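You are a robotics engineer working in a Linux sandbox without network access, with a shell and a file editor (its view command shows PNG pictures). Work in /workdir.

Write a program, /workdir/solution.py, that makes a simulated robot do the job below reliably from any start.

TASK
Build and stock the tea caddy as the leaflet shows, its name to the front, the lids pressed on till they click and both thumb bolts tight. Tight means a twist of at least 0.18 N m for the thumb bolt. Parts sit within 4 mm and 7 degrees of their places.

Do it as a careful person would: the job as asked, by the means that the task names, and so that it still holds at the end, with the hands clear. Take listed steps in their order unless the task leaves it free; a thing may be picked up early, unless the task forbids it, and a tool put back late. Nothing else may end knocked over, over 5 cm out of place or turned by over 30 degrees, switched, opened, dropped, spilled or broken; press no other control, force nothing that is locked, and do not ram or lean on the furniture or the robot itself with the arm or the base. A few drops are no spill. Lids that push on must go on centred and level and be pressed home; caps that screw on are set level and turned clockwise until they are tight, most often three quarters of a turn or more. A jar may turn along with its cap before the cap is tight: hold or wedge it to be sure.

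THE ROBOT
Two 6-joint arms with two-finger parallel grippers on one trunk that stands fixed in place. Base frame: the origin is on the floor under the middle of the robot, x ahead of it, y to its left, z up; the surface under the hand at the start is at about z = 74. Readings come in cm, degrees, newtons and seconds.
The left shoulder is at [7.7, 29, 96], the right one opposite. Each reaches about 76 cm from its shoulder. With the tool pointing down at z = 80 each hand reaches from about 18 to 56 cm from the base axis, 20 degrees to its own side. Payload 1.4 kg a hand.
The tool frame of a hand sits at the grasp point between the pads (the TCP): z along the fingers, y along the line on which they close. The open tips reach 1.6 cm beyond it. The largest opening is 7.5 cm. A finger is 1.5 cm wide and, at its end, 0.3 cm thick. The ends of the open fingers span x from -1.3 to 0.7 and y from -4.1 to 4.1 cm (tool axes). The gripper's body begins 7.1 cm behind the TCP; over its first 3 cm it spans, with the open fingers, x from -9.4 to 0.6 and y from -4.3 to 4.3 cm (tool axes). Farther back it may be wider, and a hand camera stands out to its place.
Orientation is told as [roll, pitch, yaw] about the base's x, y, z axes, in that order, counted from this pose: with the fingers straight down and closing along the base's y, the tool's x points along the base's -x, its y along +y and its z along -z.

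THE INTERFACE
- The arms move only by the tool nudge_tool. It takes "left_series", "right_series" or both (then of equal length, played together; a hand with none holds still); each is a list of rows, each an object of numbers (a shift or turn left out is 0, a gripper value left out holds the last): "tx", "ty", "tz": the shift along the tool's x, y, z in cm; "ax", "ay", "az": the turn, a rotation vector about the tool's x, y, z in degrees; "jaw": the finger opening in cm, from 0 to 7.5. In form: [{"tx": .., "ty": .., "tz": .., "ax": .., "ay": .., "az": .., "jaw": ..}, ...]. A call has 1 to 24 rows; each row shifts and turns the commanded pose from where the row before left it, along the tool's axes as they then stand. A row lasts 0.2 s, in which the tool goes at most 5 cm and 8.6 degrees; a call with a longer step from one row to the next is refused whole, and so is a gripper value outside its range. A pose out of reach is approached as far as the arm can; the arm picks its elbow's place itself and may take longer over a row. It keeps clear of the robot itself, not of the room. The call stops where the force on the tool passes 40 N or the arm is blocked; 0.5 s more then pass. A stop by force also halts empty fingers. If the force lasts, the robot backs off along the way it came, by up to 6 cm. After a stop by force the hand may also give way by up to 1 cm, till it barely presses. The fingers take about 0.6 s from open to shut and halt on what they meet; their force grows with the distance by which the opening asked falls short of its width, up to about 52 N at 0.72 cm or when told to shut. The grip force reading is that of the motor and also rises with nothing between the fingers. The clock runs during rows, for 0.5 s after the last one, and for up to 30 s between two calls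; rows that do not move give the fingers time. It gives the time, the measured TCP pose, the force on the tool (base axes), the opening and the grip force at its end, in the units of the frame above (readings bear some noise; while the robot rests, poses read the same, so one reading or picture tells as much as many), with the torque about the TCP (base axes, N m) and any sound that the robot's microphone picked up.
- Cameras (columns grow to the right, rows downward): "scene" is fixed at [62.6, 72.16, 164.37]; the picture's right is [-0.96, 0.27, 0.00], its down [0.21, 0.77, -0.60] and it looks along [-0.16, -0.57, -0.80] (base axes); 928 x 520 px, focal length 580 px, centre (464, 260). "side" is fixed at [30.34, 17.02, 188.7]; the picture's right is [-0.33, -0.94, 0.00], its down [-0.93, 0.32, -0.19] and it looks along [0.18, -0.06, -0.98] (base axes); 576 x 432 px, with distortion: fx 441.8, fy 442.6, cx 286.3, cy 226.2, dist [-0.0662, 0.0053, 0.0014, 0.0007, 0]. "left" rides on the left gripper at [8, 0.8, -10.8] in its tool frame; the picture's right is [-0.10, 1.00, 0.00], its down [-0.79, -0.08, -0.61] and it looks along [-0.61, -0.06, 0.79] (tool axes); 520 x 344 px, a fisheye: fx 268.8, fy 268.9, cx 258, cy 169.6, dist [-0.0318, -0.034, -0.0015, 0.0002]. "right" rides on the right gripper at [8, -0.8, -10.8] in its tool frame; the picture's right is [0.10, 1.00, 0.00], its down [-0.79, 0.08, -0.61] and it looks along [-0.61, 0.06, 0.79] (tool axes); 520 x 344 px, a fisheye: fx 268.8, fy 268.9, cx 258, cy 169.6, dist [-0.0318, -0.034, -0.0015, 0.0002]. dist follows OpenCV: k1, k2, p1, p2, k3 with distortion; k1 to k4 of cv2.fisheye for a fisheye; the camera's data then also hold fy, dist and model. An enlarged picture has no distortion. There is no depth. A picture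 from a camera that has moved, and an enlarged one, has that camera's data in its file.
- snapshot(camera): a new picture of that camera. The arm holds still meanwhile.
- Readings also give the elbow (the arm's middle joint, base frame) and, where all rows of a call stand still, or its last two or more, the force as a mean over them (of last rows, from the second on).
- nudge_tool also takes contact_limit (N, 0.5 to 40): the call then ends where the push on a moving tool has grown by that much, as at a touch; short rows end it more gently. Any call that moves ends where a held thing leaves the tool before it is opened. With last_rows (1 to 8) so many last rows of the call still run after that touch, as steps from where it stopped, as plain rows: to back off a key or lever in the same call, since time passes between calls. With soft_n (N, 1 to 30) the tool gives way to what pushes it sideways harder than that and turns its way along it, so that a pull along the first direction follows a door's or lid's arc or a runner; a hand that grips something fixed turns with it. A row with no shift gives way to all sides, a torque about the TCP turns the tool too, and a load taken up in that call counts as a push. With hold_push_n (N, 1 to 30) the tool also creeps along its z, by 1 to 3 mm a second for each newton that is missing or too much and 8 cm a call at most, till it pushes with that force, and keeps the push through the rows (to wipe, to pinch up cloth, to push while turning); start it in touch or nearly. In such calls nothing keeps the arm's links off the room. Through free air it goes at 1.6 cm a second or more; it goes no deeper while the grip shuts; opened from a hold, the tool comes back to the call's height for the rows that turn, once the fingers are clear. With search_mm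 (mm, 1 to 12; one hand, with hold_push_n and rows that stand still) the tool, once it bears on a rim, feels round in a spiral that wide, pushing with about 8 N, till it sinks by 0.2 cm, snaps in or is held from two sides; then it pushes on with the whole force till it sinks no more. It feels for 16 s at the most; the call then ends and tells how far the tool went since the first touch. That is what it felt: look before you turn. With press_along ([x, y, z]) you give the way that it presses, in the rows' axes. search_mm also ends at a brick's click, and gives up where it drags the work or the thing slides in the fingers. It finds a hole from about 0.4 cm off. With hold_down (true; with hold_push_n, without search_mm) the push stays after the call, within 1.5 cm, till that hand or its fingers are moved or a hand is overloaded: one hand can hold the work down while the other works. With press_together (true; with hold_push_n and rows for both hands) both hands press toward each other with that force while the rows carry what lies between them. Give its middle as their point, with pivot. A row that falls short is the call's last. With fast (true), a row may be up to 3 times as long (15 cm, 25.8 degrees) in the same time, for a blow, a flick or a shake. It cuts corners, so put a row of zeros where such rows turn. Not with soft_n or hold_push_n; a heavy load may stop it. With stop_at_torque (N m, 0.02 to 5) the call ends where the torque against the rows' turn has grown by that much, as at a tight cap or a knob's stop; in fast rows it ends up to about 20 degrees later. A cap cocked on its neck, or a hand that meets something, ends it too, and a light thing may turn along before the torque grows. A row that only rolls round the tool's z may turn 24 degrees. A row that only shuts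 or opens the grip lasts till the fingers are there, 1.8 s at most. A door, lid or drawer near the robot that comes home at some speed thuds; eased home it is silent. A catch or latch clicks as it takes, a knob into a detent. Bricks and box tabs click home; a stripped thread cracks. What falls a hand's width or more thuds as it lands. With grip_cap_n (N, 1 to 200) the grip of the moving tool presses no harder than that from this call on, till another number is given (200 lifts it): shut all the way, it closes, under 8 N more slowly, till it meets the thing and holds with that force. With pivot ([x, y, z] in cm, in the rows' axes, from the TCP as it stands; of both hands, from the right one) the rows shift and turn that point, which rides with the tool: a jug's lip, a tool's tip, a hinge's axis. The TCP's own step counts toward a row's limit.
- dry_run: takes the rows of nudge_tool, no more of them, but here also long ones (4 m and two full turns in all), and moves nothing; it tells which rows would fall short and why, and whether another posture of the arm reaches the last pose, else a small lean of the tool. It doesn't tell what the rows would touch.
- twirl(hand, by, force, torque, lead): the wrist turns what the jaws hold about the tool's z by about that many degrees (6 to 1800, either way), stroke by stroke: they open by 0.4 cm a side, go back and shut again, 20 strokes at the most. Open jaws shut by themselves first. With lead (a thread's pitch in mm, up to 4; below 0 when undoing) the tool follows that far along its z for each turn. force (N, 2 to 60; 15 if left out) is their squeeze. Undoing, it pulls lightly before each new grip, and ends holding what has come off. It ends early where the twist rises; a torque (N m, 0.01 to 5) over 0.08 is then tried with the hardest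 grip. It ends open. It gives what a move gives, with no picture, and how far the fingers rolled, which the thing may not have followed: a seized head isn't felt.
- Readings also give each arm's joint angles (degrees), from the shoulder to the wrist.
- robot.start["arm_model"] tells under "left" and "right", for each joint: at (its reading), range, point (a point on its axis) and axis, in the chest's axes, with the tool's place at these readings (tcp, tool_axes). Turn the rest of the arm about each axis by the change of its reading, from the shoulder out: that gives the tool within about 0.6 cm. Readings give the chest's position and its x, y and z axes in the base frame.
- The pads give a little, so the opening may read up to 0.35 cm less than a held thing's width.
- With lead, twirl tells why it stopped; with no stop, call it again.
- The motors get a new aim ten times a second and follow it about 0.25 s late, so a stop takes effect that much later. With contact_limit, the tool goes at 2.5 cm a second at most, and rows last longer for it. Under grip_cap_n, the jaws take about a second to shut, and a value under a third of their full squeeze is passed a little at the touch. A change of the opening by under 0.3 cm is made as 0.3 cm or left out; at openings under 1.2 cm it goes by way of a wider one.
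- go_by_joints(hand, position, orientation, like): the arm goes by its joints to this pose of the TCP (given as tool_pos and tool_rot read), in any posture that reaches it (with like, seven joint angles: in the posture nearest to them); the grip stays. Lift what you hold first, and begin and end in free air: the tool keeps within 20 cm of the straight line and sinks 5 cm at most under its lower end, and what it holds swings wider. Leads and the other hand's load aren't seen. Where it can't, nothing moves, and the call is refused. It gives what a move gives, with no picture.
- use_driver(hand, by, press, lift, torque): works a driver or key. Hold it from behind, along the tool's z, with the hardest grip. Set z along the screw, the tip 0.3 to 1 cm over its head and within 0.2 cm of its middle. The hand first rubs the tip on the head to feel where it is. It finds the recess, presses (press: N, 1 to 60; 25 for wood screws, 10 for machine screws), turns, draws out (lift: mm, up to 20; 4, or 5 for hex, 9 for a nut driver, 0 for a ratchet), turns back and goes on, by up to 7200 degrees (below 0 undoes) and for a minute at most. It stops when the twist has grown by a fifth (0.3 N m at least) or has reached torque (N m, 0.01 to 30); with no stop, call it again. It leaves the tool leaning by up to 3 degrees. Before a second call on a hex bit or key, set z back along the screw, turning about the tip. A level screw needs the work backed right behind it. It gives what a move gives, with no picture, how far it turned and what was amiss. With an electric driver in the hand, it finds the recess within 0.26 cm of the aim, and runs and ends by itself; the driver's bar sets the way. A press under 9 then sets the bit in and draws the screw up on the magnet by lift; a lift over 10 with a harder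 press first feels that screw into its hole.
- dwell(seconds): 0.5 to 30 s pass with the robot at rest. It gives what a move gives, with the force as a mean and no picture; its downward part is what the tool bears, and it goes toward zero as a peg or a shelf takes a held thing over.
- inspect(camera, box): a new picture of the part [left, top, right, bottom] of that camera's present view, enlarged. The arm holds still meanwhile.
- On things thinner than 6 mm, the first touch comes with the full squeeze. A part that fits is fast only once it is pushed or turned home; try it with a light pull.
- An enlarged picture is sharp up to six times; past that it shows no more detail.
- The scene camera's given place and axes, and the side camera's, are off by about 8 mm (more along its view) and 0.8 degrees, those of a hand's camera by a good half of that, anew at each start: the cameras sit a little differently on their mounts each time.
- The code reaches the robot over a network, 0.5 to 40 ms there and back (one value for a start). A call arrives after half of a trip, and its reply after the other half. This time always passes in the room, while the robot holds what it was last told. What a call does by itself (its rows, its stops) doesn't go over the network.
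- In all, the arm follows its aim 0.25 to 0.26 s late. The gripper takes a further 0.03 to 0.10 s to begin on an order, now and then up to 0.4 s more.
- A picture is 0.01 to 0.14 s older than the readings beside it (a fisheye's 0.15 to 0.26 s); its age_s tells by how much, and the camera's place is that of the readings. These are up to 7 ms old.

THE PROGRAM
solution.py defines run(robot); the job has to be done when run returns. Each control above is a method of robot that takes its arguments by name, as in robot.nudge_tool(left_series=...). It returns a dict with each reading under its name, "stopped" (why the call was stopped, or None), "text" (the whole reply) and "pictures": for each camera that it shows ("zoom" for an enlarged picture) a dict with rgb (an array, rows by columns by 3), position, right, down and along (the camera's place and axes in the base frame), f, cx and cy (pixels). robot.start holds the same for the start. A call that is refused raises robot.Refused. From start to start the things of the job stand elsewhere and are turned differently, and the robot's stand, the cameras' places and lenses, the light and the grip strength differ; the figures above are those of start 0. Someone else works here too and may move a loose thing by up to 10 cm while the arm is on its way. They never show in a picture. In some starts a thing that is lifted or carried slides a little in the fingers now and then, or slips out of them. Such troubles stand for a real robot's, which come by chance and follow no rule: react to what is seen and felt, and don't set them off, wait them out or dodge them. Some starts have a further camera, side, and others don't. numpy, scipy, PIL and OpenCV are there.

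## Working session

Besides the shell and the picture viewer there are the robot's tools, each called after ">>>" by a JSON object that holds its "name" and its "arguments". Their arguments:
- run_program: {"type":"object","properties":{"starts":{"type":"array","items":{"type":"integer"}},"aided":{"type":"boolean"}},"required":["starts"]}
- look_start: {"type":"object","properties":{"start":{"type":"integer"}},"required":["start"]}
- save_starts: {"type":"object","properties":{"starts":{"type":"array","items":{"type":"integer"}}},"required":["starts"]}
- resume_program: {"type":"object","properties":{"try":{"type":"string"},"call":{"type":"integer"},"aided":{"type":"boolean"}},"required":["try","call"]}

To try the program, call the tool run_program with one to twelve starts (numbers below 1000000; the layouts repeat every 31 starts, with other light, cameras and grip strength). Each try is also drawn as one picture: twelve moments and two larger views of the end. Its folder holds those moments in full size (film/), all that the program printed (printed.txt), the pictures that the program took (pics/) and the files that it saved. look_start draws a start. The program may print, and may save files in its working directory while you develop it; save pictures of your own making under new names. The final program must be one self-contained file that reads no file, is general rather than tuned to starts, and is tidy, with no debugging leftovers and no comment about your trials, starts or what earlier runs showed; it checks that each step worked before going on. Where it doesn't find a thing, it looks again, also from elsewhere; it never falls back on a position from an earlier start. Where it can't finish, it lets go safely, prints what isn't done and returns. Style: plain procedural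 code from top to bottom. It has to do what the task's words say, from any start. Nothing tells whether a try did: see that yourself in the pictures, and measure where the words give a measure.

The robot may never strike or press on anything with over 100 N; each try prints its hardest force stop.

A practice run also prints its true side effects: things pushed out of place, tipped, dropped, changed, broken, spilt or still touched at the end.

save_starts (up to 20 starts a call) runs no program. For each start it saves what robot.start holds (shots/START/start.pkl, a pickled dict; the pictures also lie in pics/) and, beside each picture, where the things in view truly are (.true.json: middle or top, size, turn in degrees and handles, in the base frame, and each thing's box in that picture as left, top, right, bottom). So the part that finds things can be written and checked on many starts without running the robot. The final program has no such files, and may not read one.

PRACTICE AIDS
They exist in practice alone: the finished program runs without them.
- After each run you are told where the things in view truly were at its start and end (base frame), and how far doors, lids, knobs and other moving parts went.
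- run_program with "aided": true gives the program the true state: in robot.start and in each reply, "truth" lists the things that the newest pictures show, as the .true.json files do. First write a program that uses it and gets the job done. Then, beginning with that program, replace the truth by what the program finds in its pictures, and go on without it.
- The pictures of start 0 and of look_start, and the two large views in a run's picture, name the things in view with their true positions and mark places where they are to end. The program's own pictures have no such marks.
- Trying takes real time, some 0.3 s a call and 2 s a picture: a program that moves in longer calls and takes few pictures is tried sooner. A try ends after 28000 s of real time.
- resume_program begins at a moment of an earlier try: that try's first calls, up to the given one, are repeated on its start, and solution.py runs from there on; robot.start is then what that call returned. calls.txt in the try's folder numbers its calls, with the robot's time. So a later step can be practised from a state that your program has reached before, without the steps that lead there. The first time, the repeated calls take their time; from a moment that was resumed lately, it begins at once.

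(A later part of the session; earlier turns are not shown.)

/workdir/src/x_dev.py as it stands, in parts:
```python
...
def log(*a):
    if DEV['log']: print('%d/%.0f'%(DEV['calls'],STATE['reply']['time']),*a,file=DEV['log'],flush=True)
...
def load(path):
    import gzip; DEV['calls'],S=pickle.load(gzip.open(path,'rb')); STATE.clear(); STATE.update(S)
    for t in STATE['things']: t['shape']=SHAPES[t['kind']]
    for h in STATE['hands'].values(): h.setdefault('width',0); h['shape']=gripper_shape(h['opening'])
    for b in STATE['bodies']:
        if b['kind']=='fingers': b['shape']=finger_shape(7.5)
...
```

```bash
cd /workdir; sed -n '/look#38 /,/look#47 /p' runs/031_start0/log.txt | cut -c1-200
```

```text
197/278 look#38 short divider 0.70  ri0.62/16 le0.70/145 sc0.70/162 d [ 0.04 -0.    0.02  0.15  0.26  0.03] at [  5.89   0.01   4.36   0.31   0.2  -89.86] true [ 5.8 -0.   4.3] yaw 0 tilt 2
198/282   drive r 4 T True dq [-0.03  1.02  0.87 -1.85 -0.29  0.27] eq [ 0.06 -0.55 -0.53  0.72 -0.1  -0.16] e [0.04 0.14 0.73] F [1. 0. 2.] o 0.4
199/282   TEXT nudge_tool the right tool went since the first touch: [-0.19, -0.13, -1.67] | stopped in row 3 (right hand): it sank and bears again, or is held from two sides; the commanded pose is no
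199/286   press 8 {'search_mm': 4} [-0.13 -0.14 -1.61] [-0.5, 0.2, 1.9]
202/286   register ['scene'] True 0.55 of 728
202/286 look#39 short divider 0.74  ri0.67/6 le0.90/86 sc0.60/97 d [-0.15  0.01  0.21 -0.21  4.74 -0.1 ] at [  5.82   0.16   2.6   -0.04   7.85 -89.83] true [ 5.8 -0.   2.5] yaw 1 tilt 8
203/289   drive r 4 T True dq [ -1.54   9.66 -18.08  14.94  -4.88   0.72] eq [ 0.31 -1.97  0.95  0.69  1.2  -0.37] e [-0.08 -0.1   1.4 ] F [-1. -1.  4.] o 0.4
204/291   drive r 3  True dq [-0.01 -1.33 -4.13  5.45 -0.   -0.01] eq [-0.02 -0.21  0.76 -0.66 -0.14  0.22] e [-0.02  0.04 -0.14] F [-1. -2. -1.] o 0.4
207/291   register ['scene'] True 0.56 of 738
207/291 look#40 short divider 0.72  ri0.66/18 le0.72/155 sc0.72/162 d [-0.22 -0.01  0.29  0.3   6.07 -0.19] at [  5.64   0.32   5.3    0.88   7.06 -89.29] true [5.61 0.2  5.2 ] yaw 0 tilt 7
210/296   drive r 2  True dq [-0.13  4.91 -6.25  3.97 -0.02 -0.31] eq [-0.15 -2.3   3.17 -2.05  0.01 -0.31] e [-0.09 -0.28  0.63] F [-2. -1.  2.] o 0.4
210/296   drive r 2  True dq [ 0.09 -0.62 -1.3  -0.27 -0.02  0.19] eq [-0.14 -2.29  3.17 -2.05  0.01 -0.31] e [-0.09 -0.28  0.63] F [-2. -1.  2.] o 0.4
210/296   drive r 2  True dq [ -1.61  13.64 -27.03  18.76  -4.95   0.69] eq [-0.04 -2.25  3.17 -2.11  0.06 -0.36] e [-0.09 -0.28  0.63] F [-2. -1.  2.] o 0.4
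211/297   drive r 1  True dq [ 0.15  2.3  -3.17  2.05 -0.01  0.31] eq [ 0.17 -0.55  1.56 -0.24  0.17  0.1 ] e [-0.76 -0.43 -0.33] F [ 2. -1.  2.] o 0.4
212/298   drive r 1  True dq [-0.17  0.55 -1.56  0.24 -0.17 -0.11] eq [-0.13 -1.87  4.14 -1.58  0.07 -0.01] e [-0.6  -0.66 -0.28] F [-2. -2.  0.] o 0.4
213/299   drive r 1  True dq [ 0.14  1.87 -4.14  1.58 -0.07  0.01] eq [ 0.09 -1.51  3.5  -1.45  0.06 -0.01] e [-0.67 -0.44 -0.32] F [-0.  0.  2.] o 0.4
216/303   drive r 2  True dq [-0.16  0.71 -3.66  1.1  -0.07  0.07] eq [-0.09 -1.04  3.2  -1.46  0.08  0.04] e [-0.57 -0.58 -0.61] F [1. 0. 0.] o 0.4
216/303   drive r 2  True dq [ 0.1   1.14  0.67  0.76 -0.08 -0.02] eq [-0.09 -1.04  3.2  -1.46  0.08  0.04] e [-0.57 -0.58 -0.61] F [1. 0. 0.] o 0.4
216/303   drive r 1  True dq [-0.09  1.51 -3.5   1.45 -0.06  0.01] eq [-0.09 -1.04  3.2  -1.46  0.08  0.04] e [-0.57 -0.58 -0.61] F [1. 0. 0.] o 0.4
219/303   register ['scene'] True 0.56 of 681
219/303 look#41 short divider 0.65  ri0.61/14 le0.59/140 sc0.71/168 d [-0.04 -0.    0.    0.19  0.06  0.05] at [  6.05  -0.36   4.04   0.4   -0.12 -90.04] true [ 5.99 -0.31  4.  ] yaw 0 tilt 2
220/306   drive r 1  True dq [-0.11  1.34 -3.37  1.68 -0.29 -0.07] eq [ 0.06  0.21 -0.49 -0.47  0.05  0.  ] e [-0.05 -0.   -0.01] F [1. 1. 3.] o 0.4
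223/306   register ['scene'] True 0.56 of 686
223/306 look#42 short divider 0.66  ri0.68/14 le0.58/142 sc0.71/170 d [-0.   -0.    0.02  0.08  0.13  0.03] at [  6.05  -0.37   4.1    0.15   0.33 -90.05] true [ 6.09 -0.31  4.  ] yaw 0 tilt 2
226/311   drive r 2  True dq [-0.06 -0.11 -1.26 -0.64 -0.21 -0.08] eq [ 0.   -1.97  4.67 -2.53 -0.15  0.06] e [-0.5  -0.35 -0.37] F [-0. -1. -1.] o 0.4
226/311   drive r 2  True dq [-0.    1.9  -0.7   0.67  0.09 -0.2 ] eq [ 0.01 -1.96  4.67 -2.52 -0.13  0.06] e [-0.5  -0.35 -0.37] F [-0. -1. -1.] o 0.4
226/311   drive r 1  True dq [-0.13 -0.59  0.68  0.09 -0.35 -0.08] eq [ 0.03 -1.95  4.67 -2.5  -0.12  0.07] e [-0.5  -0.35 -0.37] F [-0. -1. -1.] o 0.4
227/312   drive r 1  True dq [ 0.02  1.99 -4.67  2.56  0.17 -0.05] eq [ 0.05 -2.04  4.72 -3.02  0.08  0.03] e [-0.35 -0.24 -0.33] F [-2. -2.  2.] o 0.4
228/313   drive r 1  True dq [-0.05  2.04 -4.72  3.02 -0.08 -0.03] eq [ 0.05 -2.16  4.94 -3.17 -0.    0.02] e [-0.35 -0.21 -0.31] F [1. 0. 4.] o 0.4
229/314   drive r 1  True dq [-0.05  2.16 -4.94  3.17  0.   -0.02] eq [ 0.07 -2.63  5.87 -3.76  0.01  0.11] e [-0.34 -0.17 -0.29] F [1. 1. 2.] o 0.4
230/315   drive r 1  True dq [-0.07  2.63 -5.87  3.77 -0.01 -0.11] eq [-0.01 -2.01  4.54 -1.74 -0.13 -0.28] e [-0.72 -0.55 -0.33] F [-3. -3.  1.] o 0.4
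233/315 look#43 short divider 0.67  ri0.49/13 le0.59/134 sc0.74/177 d [ 0.02  0.01 -0.01  0.09 -0.48 -0.05] at [  6.17  -0.73   4.08   0.53  -1.18 -90.09] true [ 6.28 -0.72  4.  ] yaw 0 tilt 2
236/320   drive r 2  True dq [ 0.01 -0.17 -2.19  0.84 -0.18  0.02] eq [-0.02 -2.37  2.02 -2.27 -0.16 -0.07] e [0.49 0.39 1.35] F [-1. -1.  1.] o 0.4
236/320   drive r 2  True dq [ 0.05  2.54 -2.13  0.73  0.1  -0.01] eq [-0.01 -2.37  2.02 -2.25 -0.14 -0.05] e [0.49 0.39 1.35] F [-1. -1.  1.] o 0.4
236/320   drive r 2  True dq [-0.    1.01 -4.55  3.55 -0.   -0.  ] eq [ 0.02 -2.37  2.02 -2.22 -0.12 -0.01] e [0.49 0.39 1.35] F [-1. -1.  1.] o 0.4
239/320   register ['right'] False 0.16 of 679
239/320   register ['left'] False 0.47 of 511
239/320   register ['scene'] True 0.58 of 657
239/320 look#44 short divider 0.81 x4 ri0.81/16 d [-0.3  -0.01  0.28 -0.22  5.79 -0.14] at [  5.66   0.11   6.94  -1.3    6.62 -90.16] true [ 6.37 -0.92  4.  ] yaw 0 tilt 1
242/328   drive r 3  False dq [ 0.09  5.47 -4.79  3.89  0.11  0.02] eq [ 0.11  0.1   2.58 -0.04  0.14 -0.08] e [-2.61 -1.89 -1.65] F [1. 1. 4.] o 0.4
242/328   drive r 5  False dq [ 0.01 -1.22 -3.88  0.66 -0.16  0.  ] eq [ 0.13  0.1   2.58 -0.01  0.16 -0.04] e [-2.61 -1.89 -1.65] F [1. 1. 4.] o 0.4
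242/328   drive r 3  False dq [-1.01  3.56 -2.01  4.71 -2.95 -0.36] eq [ 0.16  0.11  2.58  0.02  0.18 -0.  ] e [-2.61 -1.89 -1.65] F [1. 1. 4.] o 0.4
245/328   register ['right'] False 0.27 of 601
245/328   register ['scene'] True 0.60 of 679
245/328 look#45 short divider 0.84 x4 ri0.48/10 sc0.86/110 d [-0.84  0.1   0.72 -0.49  1.09 -1.01] at [  7.66  -1.85   3.36   1.04  -0.9  -91.06] true [ 7.04 -1.75  4.  ] yaw 0 tilt 2
246/332   drive r 3  False dq [ 0.32  0.55 -2.58  0.59 -0.46 -0.66] eq [-0.22 -2.39  4.48 -1.92  0.14 -0.08] e [-1.57 -1.51 -0.15] F [1. 1. 2.] o 0.4
249/332 look#46 short divider 0.70  ri0.65/16 le0.69/135 sc0.71/174 d [ 0.89  0.01 -0.73  0.21 -1.79  0.14] at [  7.4   -2.18   4.07   0.29  -1.17 -90.23] true [ 7.33 -2.16  4.  ] yaw 0 tilt 2
250/336   drive r 3  False dq [ 0.21  2.33 -4.53  1.03  0.42 -0.1 ] eq [-0.08 -1.86  2.53 -0.76  0.07  0.17] e [-1.71 -1.38  0.17] F [0. 0. 5.] o 0.4
253/336 look#47 short divider 0.67  ri0.64/16 le0.62/136 sc0.71/177 d [ 0.02 -0.03  0.01  0.32  0.29  0.32] at [  7.32  -2.09   4.08   0.56  -0.39 -89.93] true [ 7.33 -2.06  4.  ] yaw 0 tilt 2
```

```bash
cd /workdir; cat > stat.py <<'EOF'
import sys,glob,re
kind=sys.argv[1]
for f in sorted(sum([glob.glob(f'runs/{p}*/log.txt') for p in sys.argv[2:]],[])):
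    for blk in re.split(r'(?=\n\d+/\d+ PLAN )',open(f).read()):
        L=blk.strip().split('\n')
        if 'PLAN '+kind not in L[0]: continue
        out=[]
        for l in L[1:]:
            if ' press ' in l: out.append('P%s'%re.findall(r'\[(.*?)\]',l)[0].split()[-1])
            elif 'drive' in l and ' T ' in l: out.append('T%s/%s'%(re.findall(r' e \[(.*?)\]',l)[0].split()[-1],re.findall(r' F \[(.*?)\]',l)[0].split()[-1]))
            elif 'look#' in l and kind in l:
                a=[float(x) for x in re.findall(r' at \[(.*?)\]',l)[0].split()]
                out.append('L' if not out or not any(o[0]=='T' for o in out) else 'L(%.1f,%.0f)'%(a[2],a[4]))
            elif 'MARK' in l: out.append('OK'); break
        print(f[5:-8],' '.join(L[0].split()[2+len(kind.split()):][:5]),' '.join(out)[:170])
EOF
mv stat.py stats_ins.py; python3 stats_ins.py 'short divider' 026 027 028 031
```

```text
026_start2 1.4 right [ 0. 25. L L L L L L L T0.16/1. T0.48/3. L(1.2,-0) OK
026_start2 1.1 right [-0. 15. -0.] L L L L L L T-0.04/1. T0.46/4. L(1.2,-0) OK
026_start2 1.0 right [ 0. 10. L L L L L L T0.64/2. P-2.48 L(1.2,-0) T0.36/5. L(1.2,0) OK
026_start4 1.6 left [-10. 30. 0.] L L L L L L T-0.03/2. T0.57/8. L(1.2,0) OK
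026_start4 1.9 left [-10. 35. -0.] L L L L L T0.9/10. P-2.21 L(1.5,-1) T0.57/12. L(1.2,-0) OK
026_start4 1.5 right [-10. 25. -0.] L L L L L T0.8/5. P-0.65 L(3.5,5) T0.63/5. L(1.2,-0) OK
026_start7 1.2 right [ 9. 20. L L L L L L T0.81/3. P-2.33 L(1.5,1) T0.53/7. L(1.2,0) OK
026_start7 0.9 right [ 9. 10. L L L L L L L T0.4/1. T0.59/5. L(1.2,0) OK
026_start7 1.5 right [ 9. 10. L L L L L T0.32/9. T0.69/12. L(-0.0,-0)
026_start7 1.1 right [-0. 10. -0.] L L L L L T0.57/1. P-2.54 L(1.4,-1) T0.33/13. L(1.2,0) OK
026_start9 2.0 left [ 2. 35. L L L L L L T0.51/4. P-2.54 L(1.2,-1) T0.4/15. L(1.2,-0) OK
026_start9 1.6 right [ 2. 20. L L L L L T0.16/1. T0.44/4. L(1.2,-0) OK
026_start9 1.1 right [ 2. 10. L L L L L T0.06/0. T0.4/3. L(1.2,0) OK
028_start0 4.0 right [ 0. 30. L L L L L T0.6/4. P-2.02 L(1.8,4) T0.46/3. L(1.2,-0)
028_start0 1.2 left [ 3. 20. L L L L L L T0.73/4. P-1.65 L(2.4,4) T0.53/4. L(1.2,0) OK
028_start0 2.0 right [-0. 40. -0.] L L L L L L T-0.18/1. T0.44/4. L(1.2,-0) OK
028_start0 1.6 right [-0. 30. 0.] L L L L L T0.62/3. P-2.71 L(1.2,0) T0.34/13. L(1.2,-0) OK
028_start1 1.1 left [ 2. 10. L L L L L T0.99/6. P-2.25 L(1.7,-2) T0.74/10. L(1.2,-0) OK
028_start1 1.4 left [ 1. 20. L
028_start1 1.8 left [ 1. 35. L
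028_start1 2.1 left [ 1. 30. L
028_start1 2.5 left [ 1. 30. L
028_start1 2.8 left [ 1. 30. L
028_start1 3.0 left [ 1. 15. L
028_start1 3.3 left [ 1. 35. L
028_start1 3.7 left [ 1. 40. L OK
028_start5 1.4 right [13. 25. 0.] L L L L L T0.34/0. T0.69/4. L(1.2,-0) OK
028_start5 1.0 right [12. 10. 0.] L L L L L T-0.07/2. T0.5/3. L(1.2,-0) OK
028_start5 0.9 right [12. 10. 0.] L L L L L T0.08/0. T0.42/4. L(1.2,-0) OK
031_start0 4.0 right [ 0. 30. L L L L L L L T0.05/1. T0.53/4. L(1.2,-0)
031_start0 1.2 left [ 3. 20. L L L L L T0.72/4. P-2.44 L(1.4,0) T0.49/6. L(1.2,-0) OK
031_start0 2.0 right [-1. 40. 2.] L L L L L T0.82/2. P-1.82 L(2.8,14) T0.31/6. L(1.2,-0) OK
031_start0 1.6 right [-1. 30. 1.] L L L L L T0.73/2. P-1.61 L(2.6,8) T1.4/4. L(5.3,7) L(4.0,-0) L(4.1,0) L(4.1,-1) L(6.9,7) L(3.4,-1) L(4.1,-1) L(4.1,-0) L(4.1,-0) L(4.1,0) L(4.1,-0) L(4.1,-0) L(4.3,-2) L
031_start1 1.1 left [ 1. 15. L L L L L L L T1.03/6. P-1.26 L(3.0,10) T0.52/5. L(1.2,0) OK
031_start1 1.4 left [ 0. 20. L L L L L T-0.03/1. T0.6/7. L(1.2,-0) OK
031_start1 1.7 left [ 1. 30. L L L L L T0.65/6. P-1.25 L(3.0,9) T0.51/6. L(1.2,-0) OK
031_start10 1.7 left [-3. 35. 0.] L L L L L T0.43/4. P-1.13 L(2.7,7) T0.42/5. L(1.2,-0) OK
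031_start10 4.5 right [-5. 30. 3.] L
031_start10 inf 2s OK
031_start3 1.4 right [ 6. 25. L L L L L L L T0.75/2. P-2.48 L(1.4,1) T0.41/2. L(1.2,-0) OK
031_start3 1.0 right [ 4. 15. L L L L L T0.74/4. P-2.58 L(1.2,-0) T0.36/5. L(1.2,0) OK
031_start3 1.2 right [ 4. 15. L
031_start3 1.2 right [ 4. 20. L
031_start3 2.0 right [ 5. 35. L L L L L T0.74/3. P-1.65 L(2.8,12) T1.38/9. L(5.6,10) L(4.4,0) T-0.01/1. T0.54/6. L(1.2,-0) OK
```

```bash
cd /workdir; sed -n '/look#56 /,/look#62 /p' runs/031_start0/log.txt | cut -c1-200; python3 - <<'EOF'
exec(open('core.py').read())
import pickle
f=open('runs/031_start0/rec.pkl','rb')
np.set_printoptions(precision=1,suppress=True,linewidth=200)
aim=None
while True:
    try: op=pickle.load(f)
    except EOFError: break
    if 197<=op.get('calls',-1)+1<=232 or 300<=op.get('calls',-1)+1<=336:
        for n,c,r in op['replies']:
            if n=='nudge_tool':
                rows=op['kw']['right_series']; print(op['calls']+1,np.array(r['right_joint angles']),np.array(r['right_tool_pos']),np.array(r['right_tool_rot']),np.array([sum(x.get(k,0) for x in rows) for k in ('tx','ty','tz','ax','ay','az')]),[l[:90] for l in r['text'].split('\n') if 'allow' in l])
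EOF
```

```text
298/378 look#56 short divider 0.49 x6 ri0.49/16 d [ 0.04 -0.01 -0.02 -0.06  0.82 -0.05] at [  6.71  -1.62   5.91  -1.76   2.57 -90.16] true [ 7.43 -2.26  4.  ] yaw -1 tilt 3
301/388   drive r 2  True dq [ 0.03 -1.64  0.56 -0.04 -0.36  0.17] eq [-0.01 -0.54  0.63 -0.82  0.09  0.03] e [0.2  0.03 0.19] F [ 1.  1. -0.] o 0.4
301/388   drive r 3  True dq [ 0.05 -2.08 -0.56 -2.5  -1.76  0.7 ] eq [-0.01 -0.54  0.64 -0.83  0.09  0.04] e [0.2  0.03 0.19] F [ 1.  1. -0.] o 0.4
301/388   drive r 14  True dq [-17.5   -9.46  24.86 -12.74  -3.55 -15.04] eq [-0.02 -0.65  0.89 -0.96 -0.03  0.18] e [0.2  0.03 0.19] F [ 1.  1. -0.] o 0.4
304/388 look#57 short divider 0.67 x2 ri0.41/15 le0.72/98 sc0.66/149 d [-0.22  0.01  0.2   0.43  4.27 -0.24] at [ 22.51   3.57   3.57  -0.1    4.51 -92.68] true [22.53  3.42  3.5 ] yaw -3 tilt 6
305/388 look#58 short rack 1.00  ri1.00/99 d [-0.01  0.01  0.    0.    0.   -0.09] at [ 26.75   3.11   0.    -0.     0.   177.75] true [22.53  3.42  3.5 ] yaw -3 tilt 6
306/391   drive r 2  True dq [ -0.6   11.63 -18.61  11.34  -2.07  -0.53] eq [-0.08  0.2   0.7   0.77 -0.17  0.05] e [-0.58 -0.22 -0.45] F [ 1.  0. -1.] o 0.4
307/392   drive r 1  True dq [ 0.1   0.38 -1.9   0.06  0.19 -0.07] eq [ 0.11  0.51 -0.55 -0.63  0.14  0.11] e [ 0.29  0.16 -0.23] F [ 4.  0. -2.] o 0.4
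308/393   drive r 1  True dq [-0.11 -0.47  0.47  0.68 -0.14 -0.11] eq [-0.12 -0.91  1.37 -0.37 -0.07  0.11] e [-0.08 -0.11  0.21] F [ 0.  0. -1.] o 0.4
309/394   drive r 1  True dq [ 0.12  0.94 -1.43  0.41  0.07 -0.11] eq [ 0.08 -0.55  0.5  -0.59 -0.01 -0.1 ] e [0.17 0.13 0.26] F [ 3.  0. -1.] o 0.4
310/395   drive r 1  True dq [-0.08  0.57 -0.53  0.61  0.01  0.1 ] eq [-0.15 -0.29  0.29 -0.33 -0.03 -0.02] e [ 0.15 -0.09  0.13] F [-0.  1.  0.] o 0.4
313/395 look#59 short divider 0.68 x2 ri0.28/15 sc0.76/161 le0.62/99 d [ 0.01  0.04  0.04  0.43 -0.3  -0.01] at [ 22.71   2.83   1.48  -0.2   -0.41 -92.47] true [22.71  2.81  1.4 ] yaw -3 tilt 4
315/400   drive r 2  True dq [-0.16  2.35 -2.5   1.77 -0.14 -0.02] eq [ 0.01 -1.32  3.68 -1.77  0.01  0.06] e [-0.27 -0.08 -0.43] F [-2. -1. -0.] o 0.4
315/400   drive r 1  True dq [-0.03  4.55 -8.92  4.05 -0.26 -0.14] eq [ 0.02 -1.32  3.68 -1.7   0.01  0.05] e [-0.27 -0.08 -0.43] F [-2. -1. -0.] o 0.4
317/402   drive r 2  True dq [-0.09  1.43 -0.17  0.7   0.07  0.04] eq [-0.24 -1.61  3.62 -1.68 -0.55  0.03] e [-0.11 -0.1  -0.12] F [3. 0. 4.] o 0.4
317/402   drive r 1  True dq [-0.    1.32 -3.68  1.78 -0.01 -0.06] eq [-0.23 -1.61  3.62 -1.65 -0.55  0.03] e [-0.11 -0.1  -0.12] F [3. 0. 4.] o 0.4
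319/404   drive r 2  True dq [-0.09 -1.91  0.79 -1.75  0.29 -0.04] eq [-0.18 -0.93  0.82 -0.93  0.42  0.04] e [ 0.48 -0.15  0.45] F [-2.  0. -1.] o 0.4
319/404   drive r 1  True dq [ 0.24  1.61 -3.62  1.7   0.55 -0.04] eq [-0.18 -2.19  3.38 -2.22  0.42  0.04] e [ 0.48 -0.15  0.45] F [-2.  0. -1.] o 0.4
322/408   drive r 2  True dq [ 0.17  1.88 -0.93  1.18 -0.08 -0.04] eq [ 0.16  1.11 -1.32  0.75 -0.03 -0.02] e [-0.18  0.1  -0.4 ] F [-4. -2. -0.] o 0.4
322/408   drive r 2  True dq [-0.13 -5.1   6.63 -3.69 -0.19  0.03] eq [ 0.17  0.38  0.16  0.02 -0.03 -0.03] e [-0.18  0.1  -0.4 ] F [-4. -2. -0.] o 0.4
322/408   drive r 1  True dq [ 0.19  0.1   0.89  0.08 -0.42 -0.04] eq [ 0.17 -0.35  1.65 -0.71 -0.03 -0.03] e [-0.18  0.1  -0.4 ] F [-4. -2. -0.] o 0.4
323/409   drive r 1  True dq [-0.16 -1.25  1.61 -0.89  0.03  0.02] eq [-0.14 -1.21  1.8  -1.14 -0.02  0.04] e [ 0.18 -0.07  0.28] F [ 1.  1. -1.] o 0.4
326/409 look#60 short divider 0.63 x2 ri0.22/15 sc0.69/161 le0.60/100 d [-0.09  0.03  0.14  0.21  2.73 -0.38] at [ 22.83   2.81   1.45  -0.14   2.25 -92.74] true [22.81  2.71  1.4 ] yaw -3 tilt 6
328/413   drive r 2  True dq [-0.15  2.97 -3.71  2.16  0.06 -0.05] eq [-0.06  0.45 -0.14  0.02  0.03  0.07] e [-0.91 -0.34 -0.41] F [ 2.  1. -1.] o 0.4
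328/413   drive r 1  True dq [-0.3   4.76 -9.27  6.79 -1.25 -1.08] eq [-0.04  0.51 -0.14  0.16  0.07  0.04] e [-0.91 -0.34 -0.41] F [ 2.  1. -1.] o 0.4
330/415   drive r 2  True dq [ 0.05  2.26 -2.17  0.93 -0.01 -0.1 ] eq [-0.02 -0.04  1.33 -1.33  0.05 -0.16] e [-0.77 -0.29 -0.65] F [-1. -1.  2.] o 0.4
330/415   drive r 2  True dq [ 0.07 -0.41  0.14  0.06 -0.01 -0.08] eq [-0.02 -0.02  1.33 -1.28  0.06 -0.17] e [-0.77 -0.29 -0.65] F [-1. -1.  2.] o 0.4
333/419   drive r 3  False dq [ 0.01  2.38  0.35  1.28 -0.01 -0.07] eq [-0.09 -0.56  4.63 -0.75 -0.41  0.04] e [-2.03 -0.58 -1.44] F [-3. -1.  2.] o 0.4
333/419   drive r 2  False dq [ 0.04  0.6  -3.42  0.79  0.   -0.07] eq [-0.08 -0.55  4.63 -0.72 -0.4   0.03] e [-2.03 -0.58 -1.44] F [-3. -1.  2.] o 0.4
333/419   drive r 2  False dq [ 0.03  0.05 -1.33  1.35 -0.04  0.15] eq [-0.08 -0.54  4.63 -0.7  -0.4   0.03] e [-2.03 -0.58 -1.44] F [-3. -1.  2.] o 0.4
336/419 look#61 short divider 0.55 x2 ri0.30/16 sc0.56/122 le0.59/74 d [-0.08  0.02  0.01 -0.21  1.86  0.18] at [ 23.02   1.48   0.42  -0.74  -0.49 -91.8 ] true [23.06  1.4   0.4 ] yaw -2 tilt 5
337/422   drive r 2  True dq [-0.    0.32 -4.57  4.25 -0.   -0.  ] eq [ 0.02 -1.2   2.96 -2.26  0.08 -0.08] e [ 0.05 -0.01 -0.31] F [-1.  0. -1.] o 0.4
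340/422 look#62 short divider 0.57 x2 ri0.33/19 sc0.65/169 le0.50/106 d [ 0.32  0.11  0.17  0.78 -0.1   0.11] at [ 23.25   0.92   1.21   0.48  -1.15 -91.41] true [23.25  0.89  1.4 ] yaw -2 tilt 4
198 [ 40.3  61.2   0.   54.   41.4 107.9  37.5] [50.5  4.4 80.3] [  1.2 -29.1  -1.2] [ 1.5 -0.2  1.8  0.4  1.5  0.1] ["right joints allow a turn about the tool's z of: [80.0, -160.0]"]
199 [ 40.9  59.5   0.   62.1  32.7 110.   37. ] [50.4  4.2 78.6] [  1.  -32.1  -1. ] [0. 0. 0. 0. 0. 0.] ["right joints allow a turn about the tool's z of: [80.0, -160.0]"]
203 [ 39.7  67.3   0.   44.7  48.6 106.3  37.4] [50.5  4.2 78.7] [ -0.5 -25.2  -0.4] [ 1.  -0.3  2.1  1.1  8.9  0.3] ["right joints allow a turn about the tool's z of: [80.0, -160.0]"]
204 [ 39.6  65.6   0.   41.6  53.1 106.2  37.5] [50.5  4.2 81.5] [ -0.2 -25.2  -0.7] [-2.9  0.4 -5.7 -0.4 -2.8 -0.5] ["right joints allow a turn about the tool's z of: [80.0, -160.0]"]
208 [ 38.   79.8   0.   16.   72.  101.3  38. ] [49.4  3.2 79.7] [ -1.3 -16.4  -1. ] [ 1.7 -0.9  1.7  0.7  8.7  1. ] ["right joints allow a turn about the tool's z of: [10.0, 0.0]"]
209 [ 38.3  74.6   0.   20.5  68.1 101.2  38.5] [50.4  4.3 82.6] [  2.1 -20.1  -2.3] [-1.1  1.  -2.  -1.9 -2.8  0.3] ["right joints allow a turn about the tool's z of: [80.0, 0.0]"]
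210 [ 38.   77.5   0.   16.8  70.3 101.3  37.9] [50.3  3.8 81.6] [  0.9 -19.   -1.6] [ 1.3 -1.2  2.4  2.4  2.9 -1.1] ["right joints allow a turn about the tool's z of: [80.0, 0.0]"]
211 [ 38.3  78.8   0.   16.   71.7 101.4  38.3] [49.6  3.7 80.6] [ -0.4 -17.6  -1.3] [0.8 0.3 0.4 0.5 0.8 0.1] ["right joints allow a turn about the tool's z of: [80.0, 0.0]"]
212 [ 38.   77.8   0.   18.   70.6 101.3  38.2] [49.8  3.5 80.7] [ -0.3 -17.6  -1.5] [-1.  -0.  -1.  -1.2 -1.   0.2] ["right joints allow a turn about the tool's z of: [80.0, 0.0]"]
213 [ 38.2  78.4   0.   16.9  71.  101.3  38.2] [49.7  3.7 80.7] [ -0.2 -17.7  -1.3] [ 0.7  0.1  0.8  0.8  0.6 -0.4] ["right joints allow a turn about the tool's z of: [80.0, 0.0]"]
214 [ 38.   77.3   0.   15.7  70.1 101.3  38.2] [50.7  4.2 82.3] [  1.9 -20.1  -2.2] [-0.4 -0.3  0.  -0.  -0.2  0.5] ["right joints allow a turn about the tool's z of: [10.0, 0.0]"]
215 [ 38.3  79.1   0.   17.3  71.2 101.3  38.1] [49.3  3.5 79.8] [ -1.1 -16.7  -0.9] [ 1.7 -0.4  1.2  1.9  2.6 -1.2] ["right joints allow a turn about the tool's z of: [80.0, 0.0]"]
216 [ 38.1  78.9   0.   16.5  71.1 101.3  38.2] [49.8  3.5 80.4] [ -0.3 -17.6  -1.5] [-2.5  0.6 -2.5 -2.9 -3.9  1.6] ["right joints allow a turn about the tool's z of: [80.0, 0.0]"]
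220 [ 38.   78.4   0.   17.   70.  101.1  38.2] [50.2  3.8 80.7] [  0.6 -18.3  -1.7] [ 0.6 -0.2  0.4  0.3  1.4 -0.1] ["right joints allow a turn about the tool's z of: [80.0, 0.0]"]
224 [ 37.9  76.4   0.   17.3  70.  100.7  38.2] [50.5  4.1 82.4] [  2.1 -19.3  -2.3] [-0.3  0.1 -0.5 -0.7 -0.4  0.2] ["right joints allow a turn about the tool's z of: [80.0, 0.0]"]
225 [ 38.   79.    0.   16.6  72.  100.9  38.1] [49.5  3.3 80.2] [ -0.8 -16.5  -1.3] [ 1.8 -0.9  2.4  3.   2.7 -1.5] ["right joints allow a turn about the tool's z of: [80.0, 0.0]"]
226 [ 37.9  77.9   0.   18.1  69.8 100.7  38.2] [50.   3.7 80.6] [  0.7 -17.7  -1.7] [-1.5  1.1 -1.9 -3.3 -2.7  1.1] ["right joints allow a turn about the tool's z of: [80.0, 0.0]"]
227 [ 38.   77.5   0.   18.8  69.  100.8  38.2] [50.1  3.8 80.7] [  0.8 -18.2  -1.7] [ 0.4 -0.4  0.8  1.5  0.4 -0.2] ["right joints allow a turn about the tool's z of: [80.0, 0.0]"]
228 [ 38.   77.6   0.   18.5  69.1 100.8  38.2] [50.1  3.9 80.7] [  0.9 -18.2  -1.7] [ 0.1  0.1 -0.1 -0.2  0.3 -0.1] ["right joints allow a turn about the tool's z of: [80.0, 0.0]"]
229 [ 38.   76.5   0.   20.9  67.7 100.8  38.2] [50.1  3.9 80.7] [  1.  -18.3  -1.8] [ 0.  -0.  -0.1  0.1  0.2 -0. ] ["right joints allow a turn about the tool's z of: [80.0, 0.0]"]
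230 [ 37.9  77.8   0.   18.2  70.5 100.7  37.9] [49.7  3.5 80.7] [  0.1 -17.2  -1.2] [ 0.1 -0.1 -0.1  0.1  0.2 -0.4] ["right joints allow a turn about the tool's z of: [10.0, 0.0]"]
300 [19.  68.2  0.  42.1 61.7 92.4 22.3] [ 53.8 -12.5  78.5] [ 0.8 -8.3 -3.5] [-2.7  1.7 -3.4 -4.3 -6.2  1.4] ["right joints allow a turn about the tool's z of: [90.0, -140.0]"]
301 [19.1 66.1  0.  43.2 60.9 92.2 22.5] [ 54.2 -12.2  79.8] [ 1.8 -9.9 -3.8] [ 0.4 -0.1 -0.7 -0.1  0.5  0.1] ["right joints allow a turn about the tool's z of: [90.0, -140.0]"]
306 [18.4 78.2  0.  24.9 73.2 90.  22. ] [ 53.5 -12.5  77.5] [ 1.5 -3.5 -3.7] [ 0.6 -0.4  2.8  0.2  5.6 -0.4] ["right joints allow a turn about the tool's z of: [90.0, -140.0]"]
307 [18.6 79.1  0.  22.3 72.7 90.3 22.1] [ 54.4 -12.1  77.7] [ 2.  -5.6 -3.6] [-0.5  0.4 -0.2  0.3 -1.6 -0.2] ["right joints allow a turn about the tool's z of: [90.0, -10.0]"]
308 [18.3 77.2  0.  25.2 72.4 90.1 22. ] [ 54.  -12.4  78.1] [ 1.9 -4.8 -3.8] [-0.  -0.3 -1.2 -0.7  0.3  0.1] ["right joints allow a turn about the tool's z of: [90.0, -140.0]"]
309 [18.6 77.9  0.  23.6 72.6 90.1 21.9] [ 54.2 -12.1  78.2] [ 2.1 -5.5 -3.4] [ 0.3  0.3  1.1  0.5  0.5 -0.5] ["right joints allow a turn about the tool's z of: [90.0, -10.0]"]
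310 [18.4 78.   0.  23.8 72.7 90.2 22. ] [ 54.2 -12.3  78. ] [ 2.  -5.2 -3.7] [-0.1 -0.4  0.1  0.2  0.2  1.1] ["right joints allow a turn about the tool's z of: [90.0, -10.0]"]
314 [18.5 80.   0.  17.8 74.7 90.  21.8] [ 55.  -11.9  78.9] [ 2.8 -6.9 -3.5] [-0.2  0.4  0.1 -0.8 -0.2 -0.9] ["right joints allow a turn about the tool's z of: [90.0, 0.0]"]
315 [18.3 81.4  0.  18.2 75.2 89.8 21.8] [ 54.2 -12.2  77.5] [ 2.1 -4.8 -3.6] [ 0.4 -0.5  0.8  0.5  1.4  0.7] ["right joints allow a turn about the tool's z of: [90.0, 0.0]"]
316 [18.4 81.   0.  15.3 76.  89.8 21.8] [ 55.1 -11.9  79.1] [ 3.1 -7.1 -3.5] [-0.2  0.2 -0.4  0.1 -0.6 -0.2] ["right joints allow a turn about the tool's z of: [90.0, 0.0]"]
317 [18.1 80.9  0.  18.7 75.  89.3 21.8] [ 54.3 -12.3  77.8] [ 2.7 -4.8 -3.8] [ 1.  -0.7  1.3  1.1  2.6  0.3] ["right joints allow a turn about the tool's z of: [90.0, 0.0]"]
318 [18.4 83.5  0.  16.  77.6 89.5 21.8] [ 53.4 -12.4  76.7] [ 1.5 -2.5 -3.4] [-0.4  0.5 -0.5  0.3 -1.5 -0.7] ["right joints allow a turn about the tool's z of: [10.0, 0.0]"]
319 [18.2 80.6  0.  17.8 74.8 90.3 21.8] [ 54.9 -12.3  78.3] [ 2.3 -6.4 -3.8] [-1.6  0.1 -2.  -1.2 -3.8  0.5] ["right joints allow a turn about the tool's z of: [90.0, 0.0]"]
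320 [18.4 83.2  0.  17.2 76.  90.  21.7] [ 53.7 -12.4  76.3] [ 1.3 -3.3 -3.3] [ 1.5  0.3  1.7  0.   3.2 -0.6] ["right joints allow a turn about the tool's z of: [10.0, 0.0]"]
321 [18.2 77.4  0.  22.5 72.4 89.8 21.7] [ 55.  -12.2  79.1] [ 3.  -7.2 -3.8] [-1.5  0.1 -2.8 -1.6 -3.7  0.5] ["right joints allow a turn about the tool's z of: [90.0, -10.0]"]
322 [18.5 79.9  0.  21.2 73.8 89.8 21.8] [ 54.1 -12.1  77.5] [ 2.1 -4.7 -3.3] [ 1.4 -0.1  2.   1.5  2.9 -0.6] ["right joints allow a turn about the tool's z of: [90.0, 0.0]"]
323 [18.2 77.9  0.  23.7 72.2 89.8 21.8] [ 54.4 -12.3  78.2] [ 2.5 -5.7 -3.7] [-0.8 -0.2 -1.3 -0.6 -1.7  0.6] ["right joints allow a turn about the tool's z of: [90.0, -10.0]"]
327 [18.1 79.7  0.  18.2 76.9 88.6 20.7] [ 54.  -12.2  79. ] [ 3.2 -4.3 -2.7] [ 1.2 -0.4  0.8 -0.3  3.7 -0.9] ["right joints allow a turn about the tool's z of: [100.0, 0.0]"]
328 [17.9 81.9  0.  16.9 77.8 88.6 20.8] [ 53.6 -12.6  77.7] [ 2.5 -2.7 -2.9] [ 0.4 -0.4  0.8  0.8  1.1  0.5] ["right joints allow a turn about the tool's z of: [100.0, 0.0]"]
329 [17.9 79.9  0.  17.8 77.7 88.6 20.8] [ 53.8 -12.5  79. ] [ 2.9 -3.8 -2.9] [-0.4  0.4 -1.3 -0.6 -1.5 -0.6] ["right joints allow a turn about the tool's z of: [100.0, 0.0]"]
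330 [17.9 81.9  0.  17.4 77.1 88.7 20.4] [ 53.6 -12.6  77.5] [ 2.5 -2.9 -2.6] [ 0.9 -0.4  2.3  0.9  2.5 -0. ] ["right joints allow a turn about the tool's z of: [100.0, 0.0]"]
331 [17.9 82.2  0.  17.7 78.6 88.7 20.7] [ 52.8 -12.8  77.2] [ 1.8 -0.9 -2.8] [-0.2  0.2 -2.  -0.3 -0.9  0.7] ["right joints allow a turn about the tool's z of: [100.0, 0.0]"]
332 [17.9 79.2  0.  16.6 76.8 88.6 20.7] [ 54.8 -12.1  80.2] [ 3.9 -6.5 -2.9] [-1.3  0.5 -1.1 -1.3 -3.3 -0.4] ["right joints allow a turn about the tool's z of: [10.0, 0.0]"]
333 [17.9 81.8  0.  19.9 78.1 88.2 20.6] [ 52.3 -12.9  76.7] [ 1.7  0.5 -2.8] [ 2.6 -1.1  3.5  2.5  6.6  0.2] ["right joints allow a turn about the tool's z of: [100.0, 0.0]"]
```

```bash
cd /workdir && ls && wc -l src/* && cat build.sh && ls runs | tail -12
```

```text
__pycache__
both.sh
build.sh
bundle.py
core.py
crop.py
dev.py
e1.py
e2.py
e3.py
e4.py
e5.py
e6.py
e7.py
ed.py
ev.py
evs.py
kin.py
mock.py
models.py
mont.py
pics
recs.py
replay.py
row.py
runs
shots
solution.py
src
start0
stats_ins.py
t1.py
t10.py
t11.py
t12.py
t13.py
t14.py
t15.py
t16.py
t17.py
t18.py
t19.py
t2.py
t20.py
t21.py
t22.py
t23.py
t24.py
t25.py
t26.py
t27.py
t28.py
t29.py
t3.py
t30.py
t31.py
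t32.py
t33.py
t34.py
t35.py
t36.py
t37.py
t4.py
t5.py
t6.py
t7.py
t8.py
t9.py
tmp
vis.py
   182 src/a_head.py
   140 src/b_shapes.py
   205 src/c_vision.py
   263 src/d_belief.py
   129 src/e_motion.py
   221 src/f_find.py
   283 src/g_plan.py
   133 src/h_look.py
   410 src/i_handle.py
   103 src/j_bolts.py
    88 src/k_tray.py
    37 src/w_run.py
   125 src/x_dev.py
  2319 total
#!/bin/bash
# build.sh [dev file]: joins the parts into solution.py
cd /workdir; cat src/[a-w]_*.py > core.py
if [ -n "$1" ]; then cat core.py src/x_dev.py "$1" > solution.py; else cp core.py solution.py; fi
029_start0
029_start3
029_start5
029_start8
030_start0
030_start3
030_start5
030_start8
031_start0
031_start1
031_start10
031_start3
```

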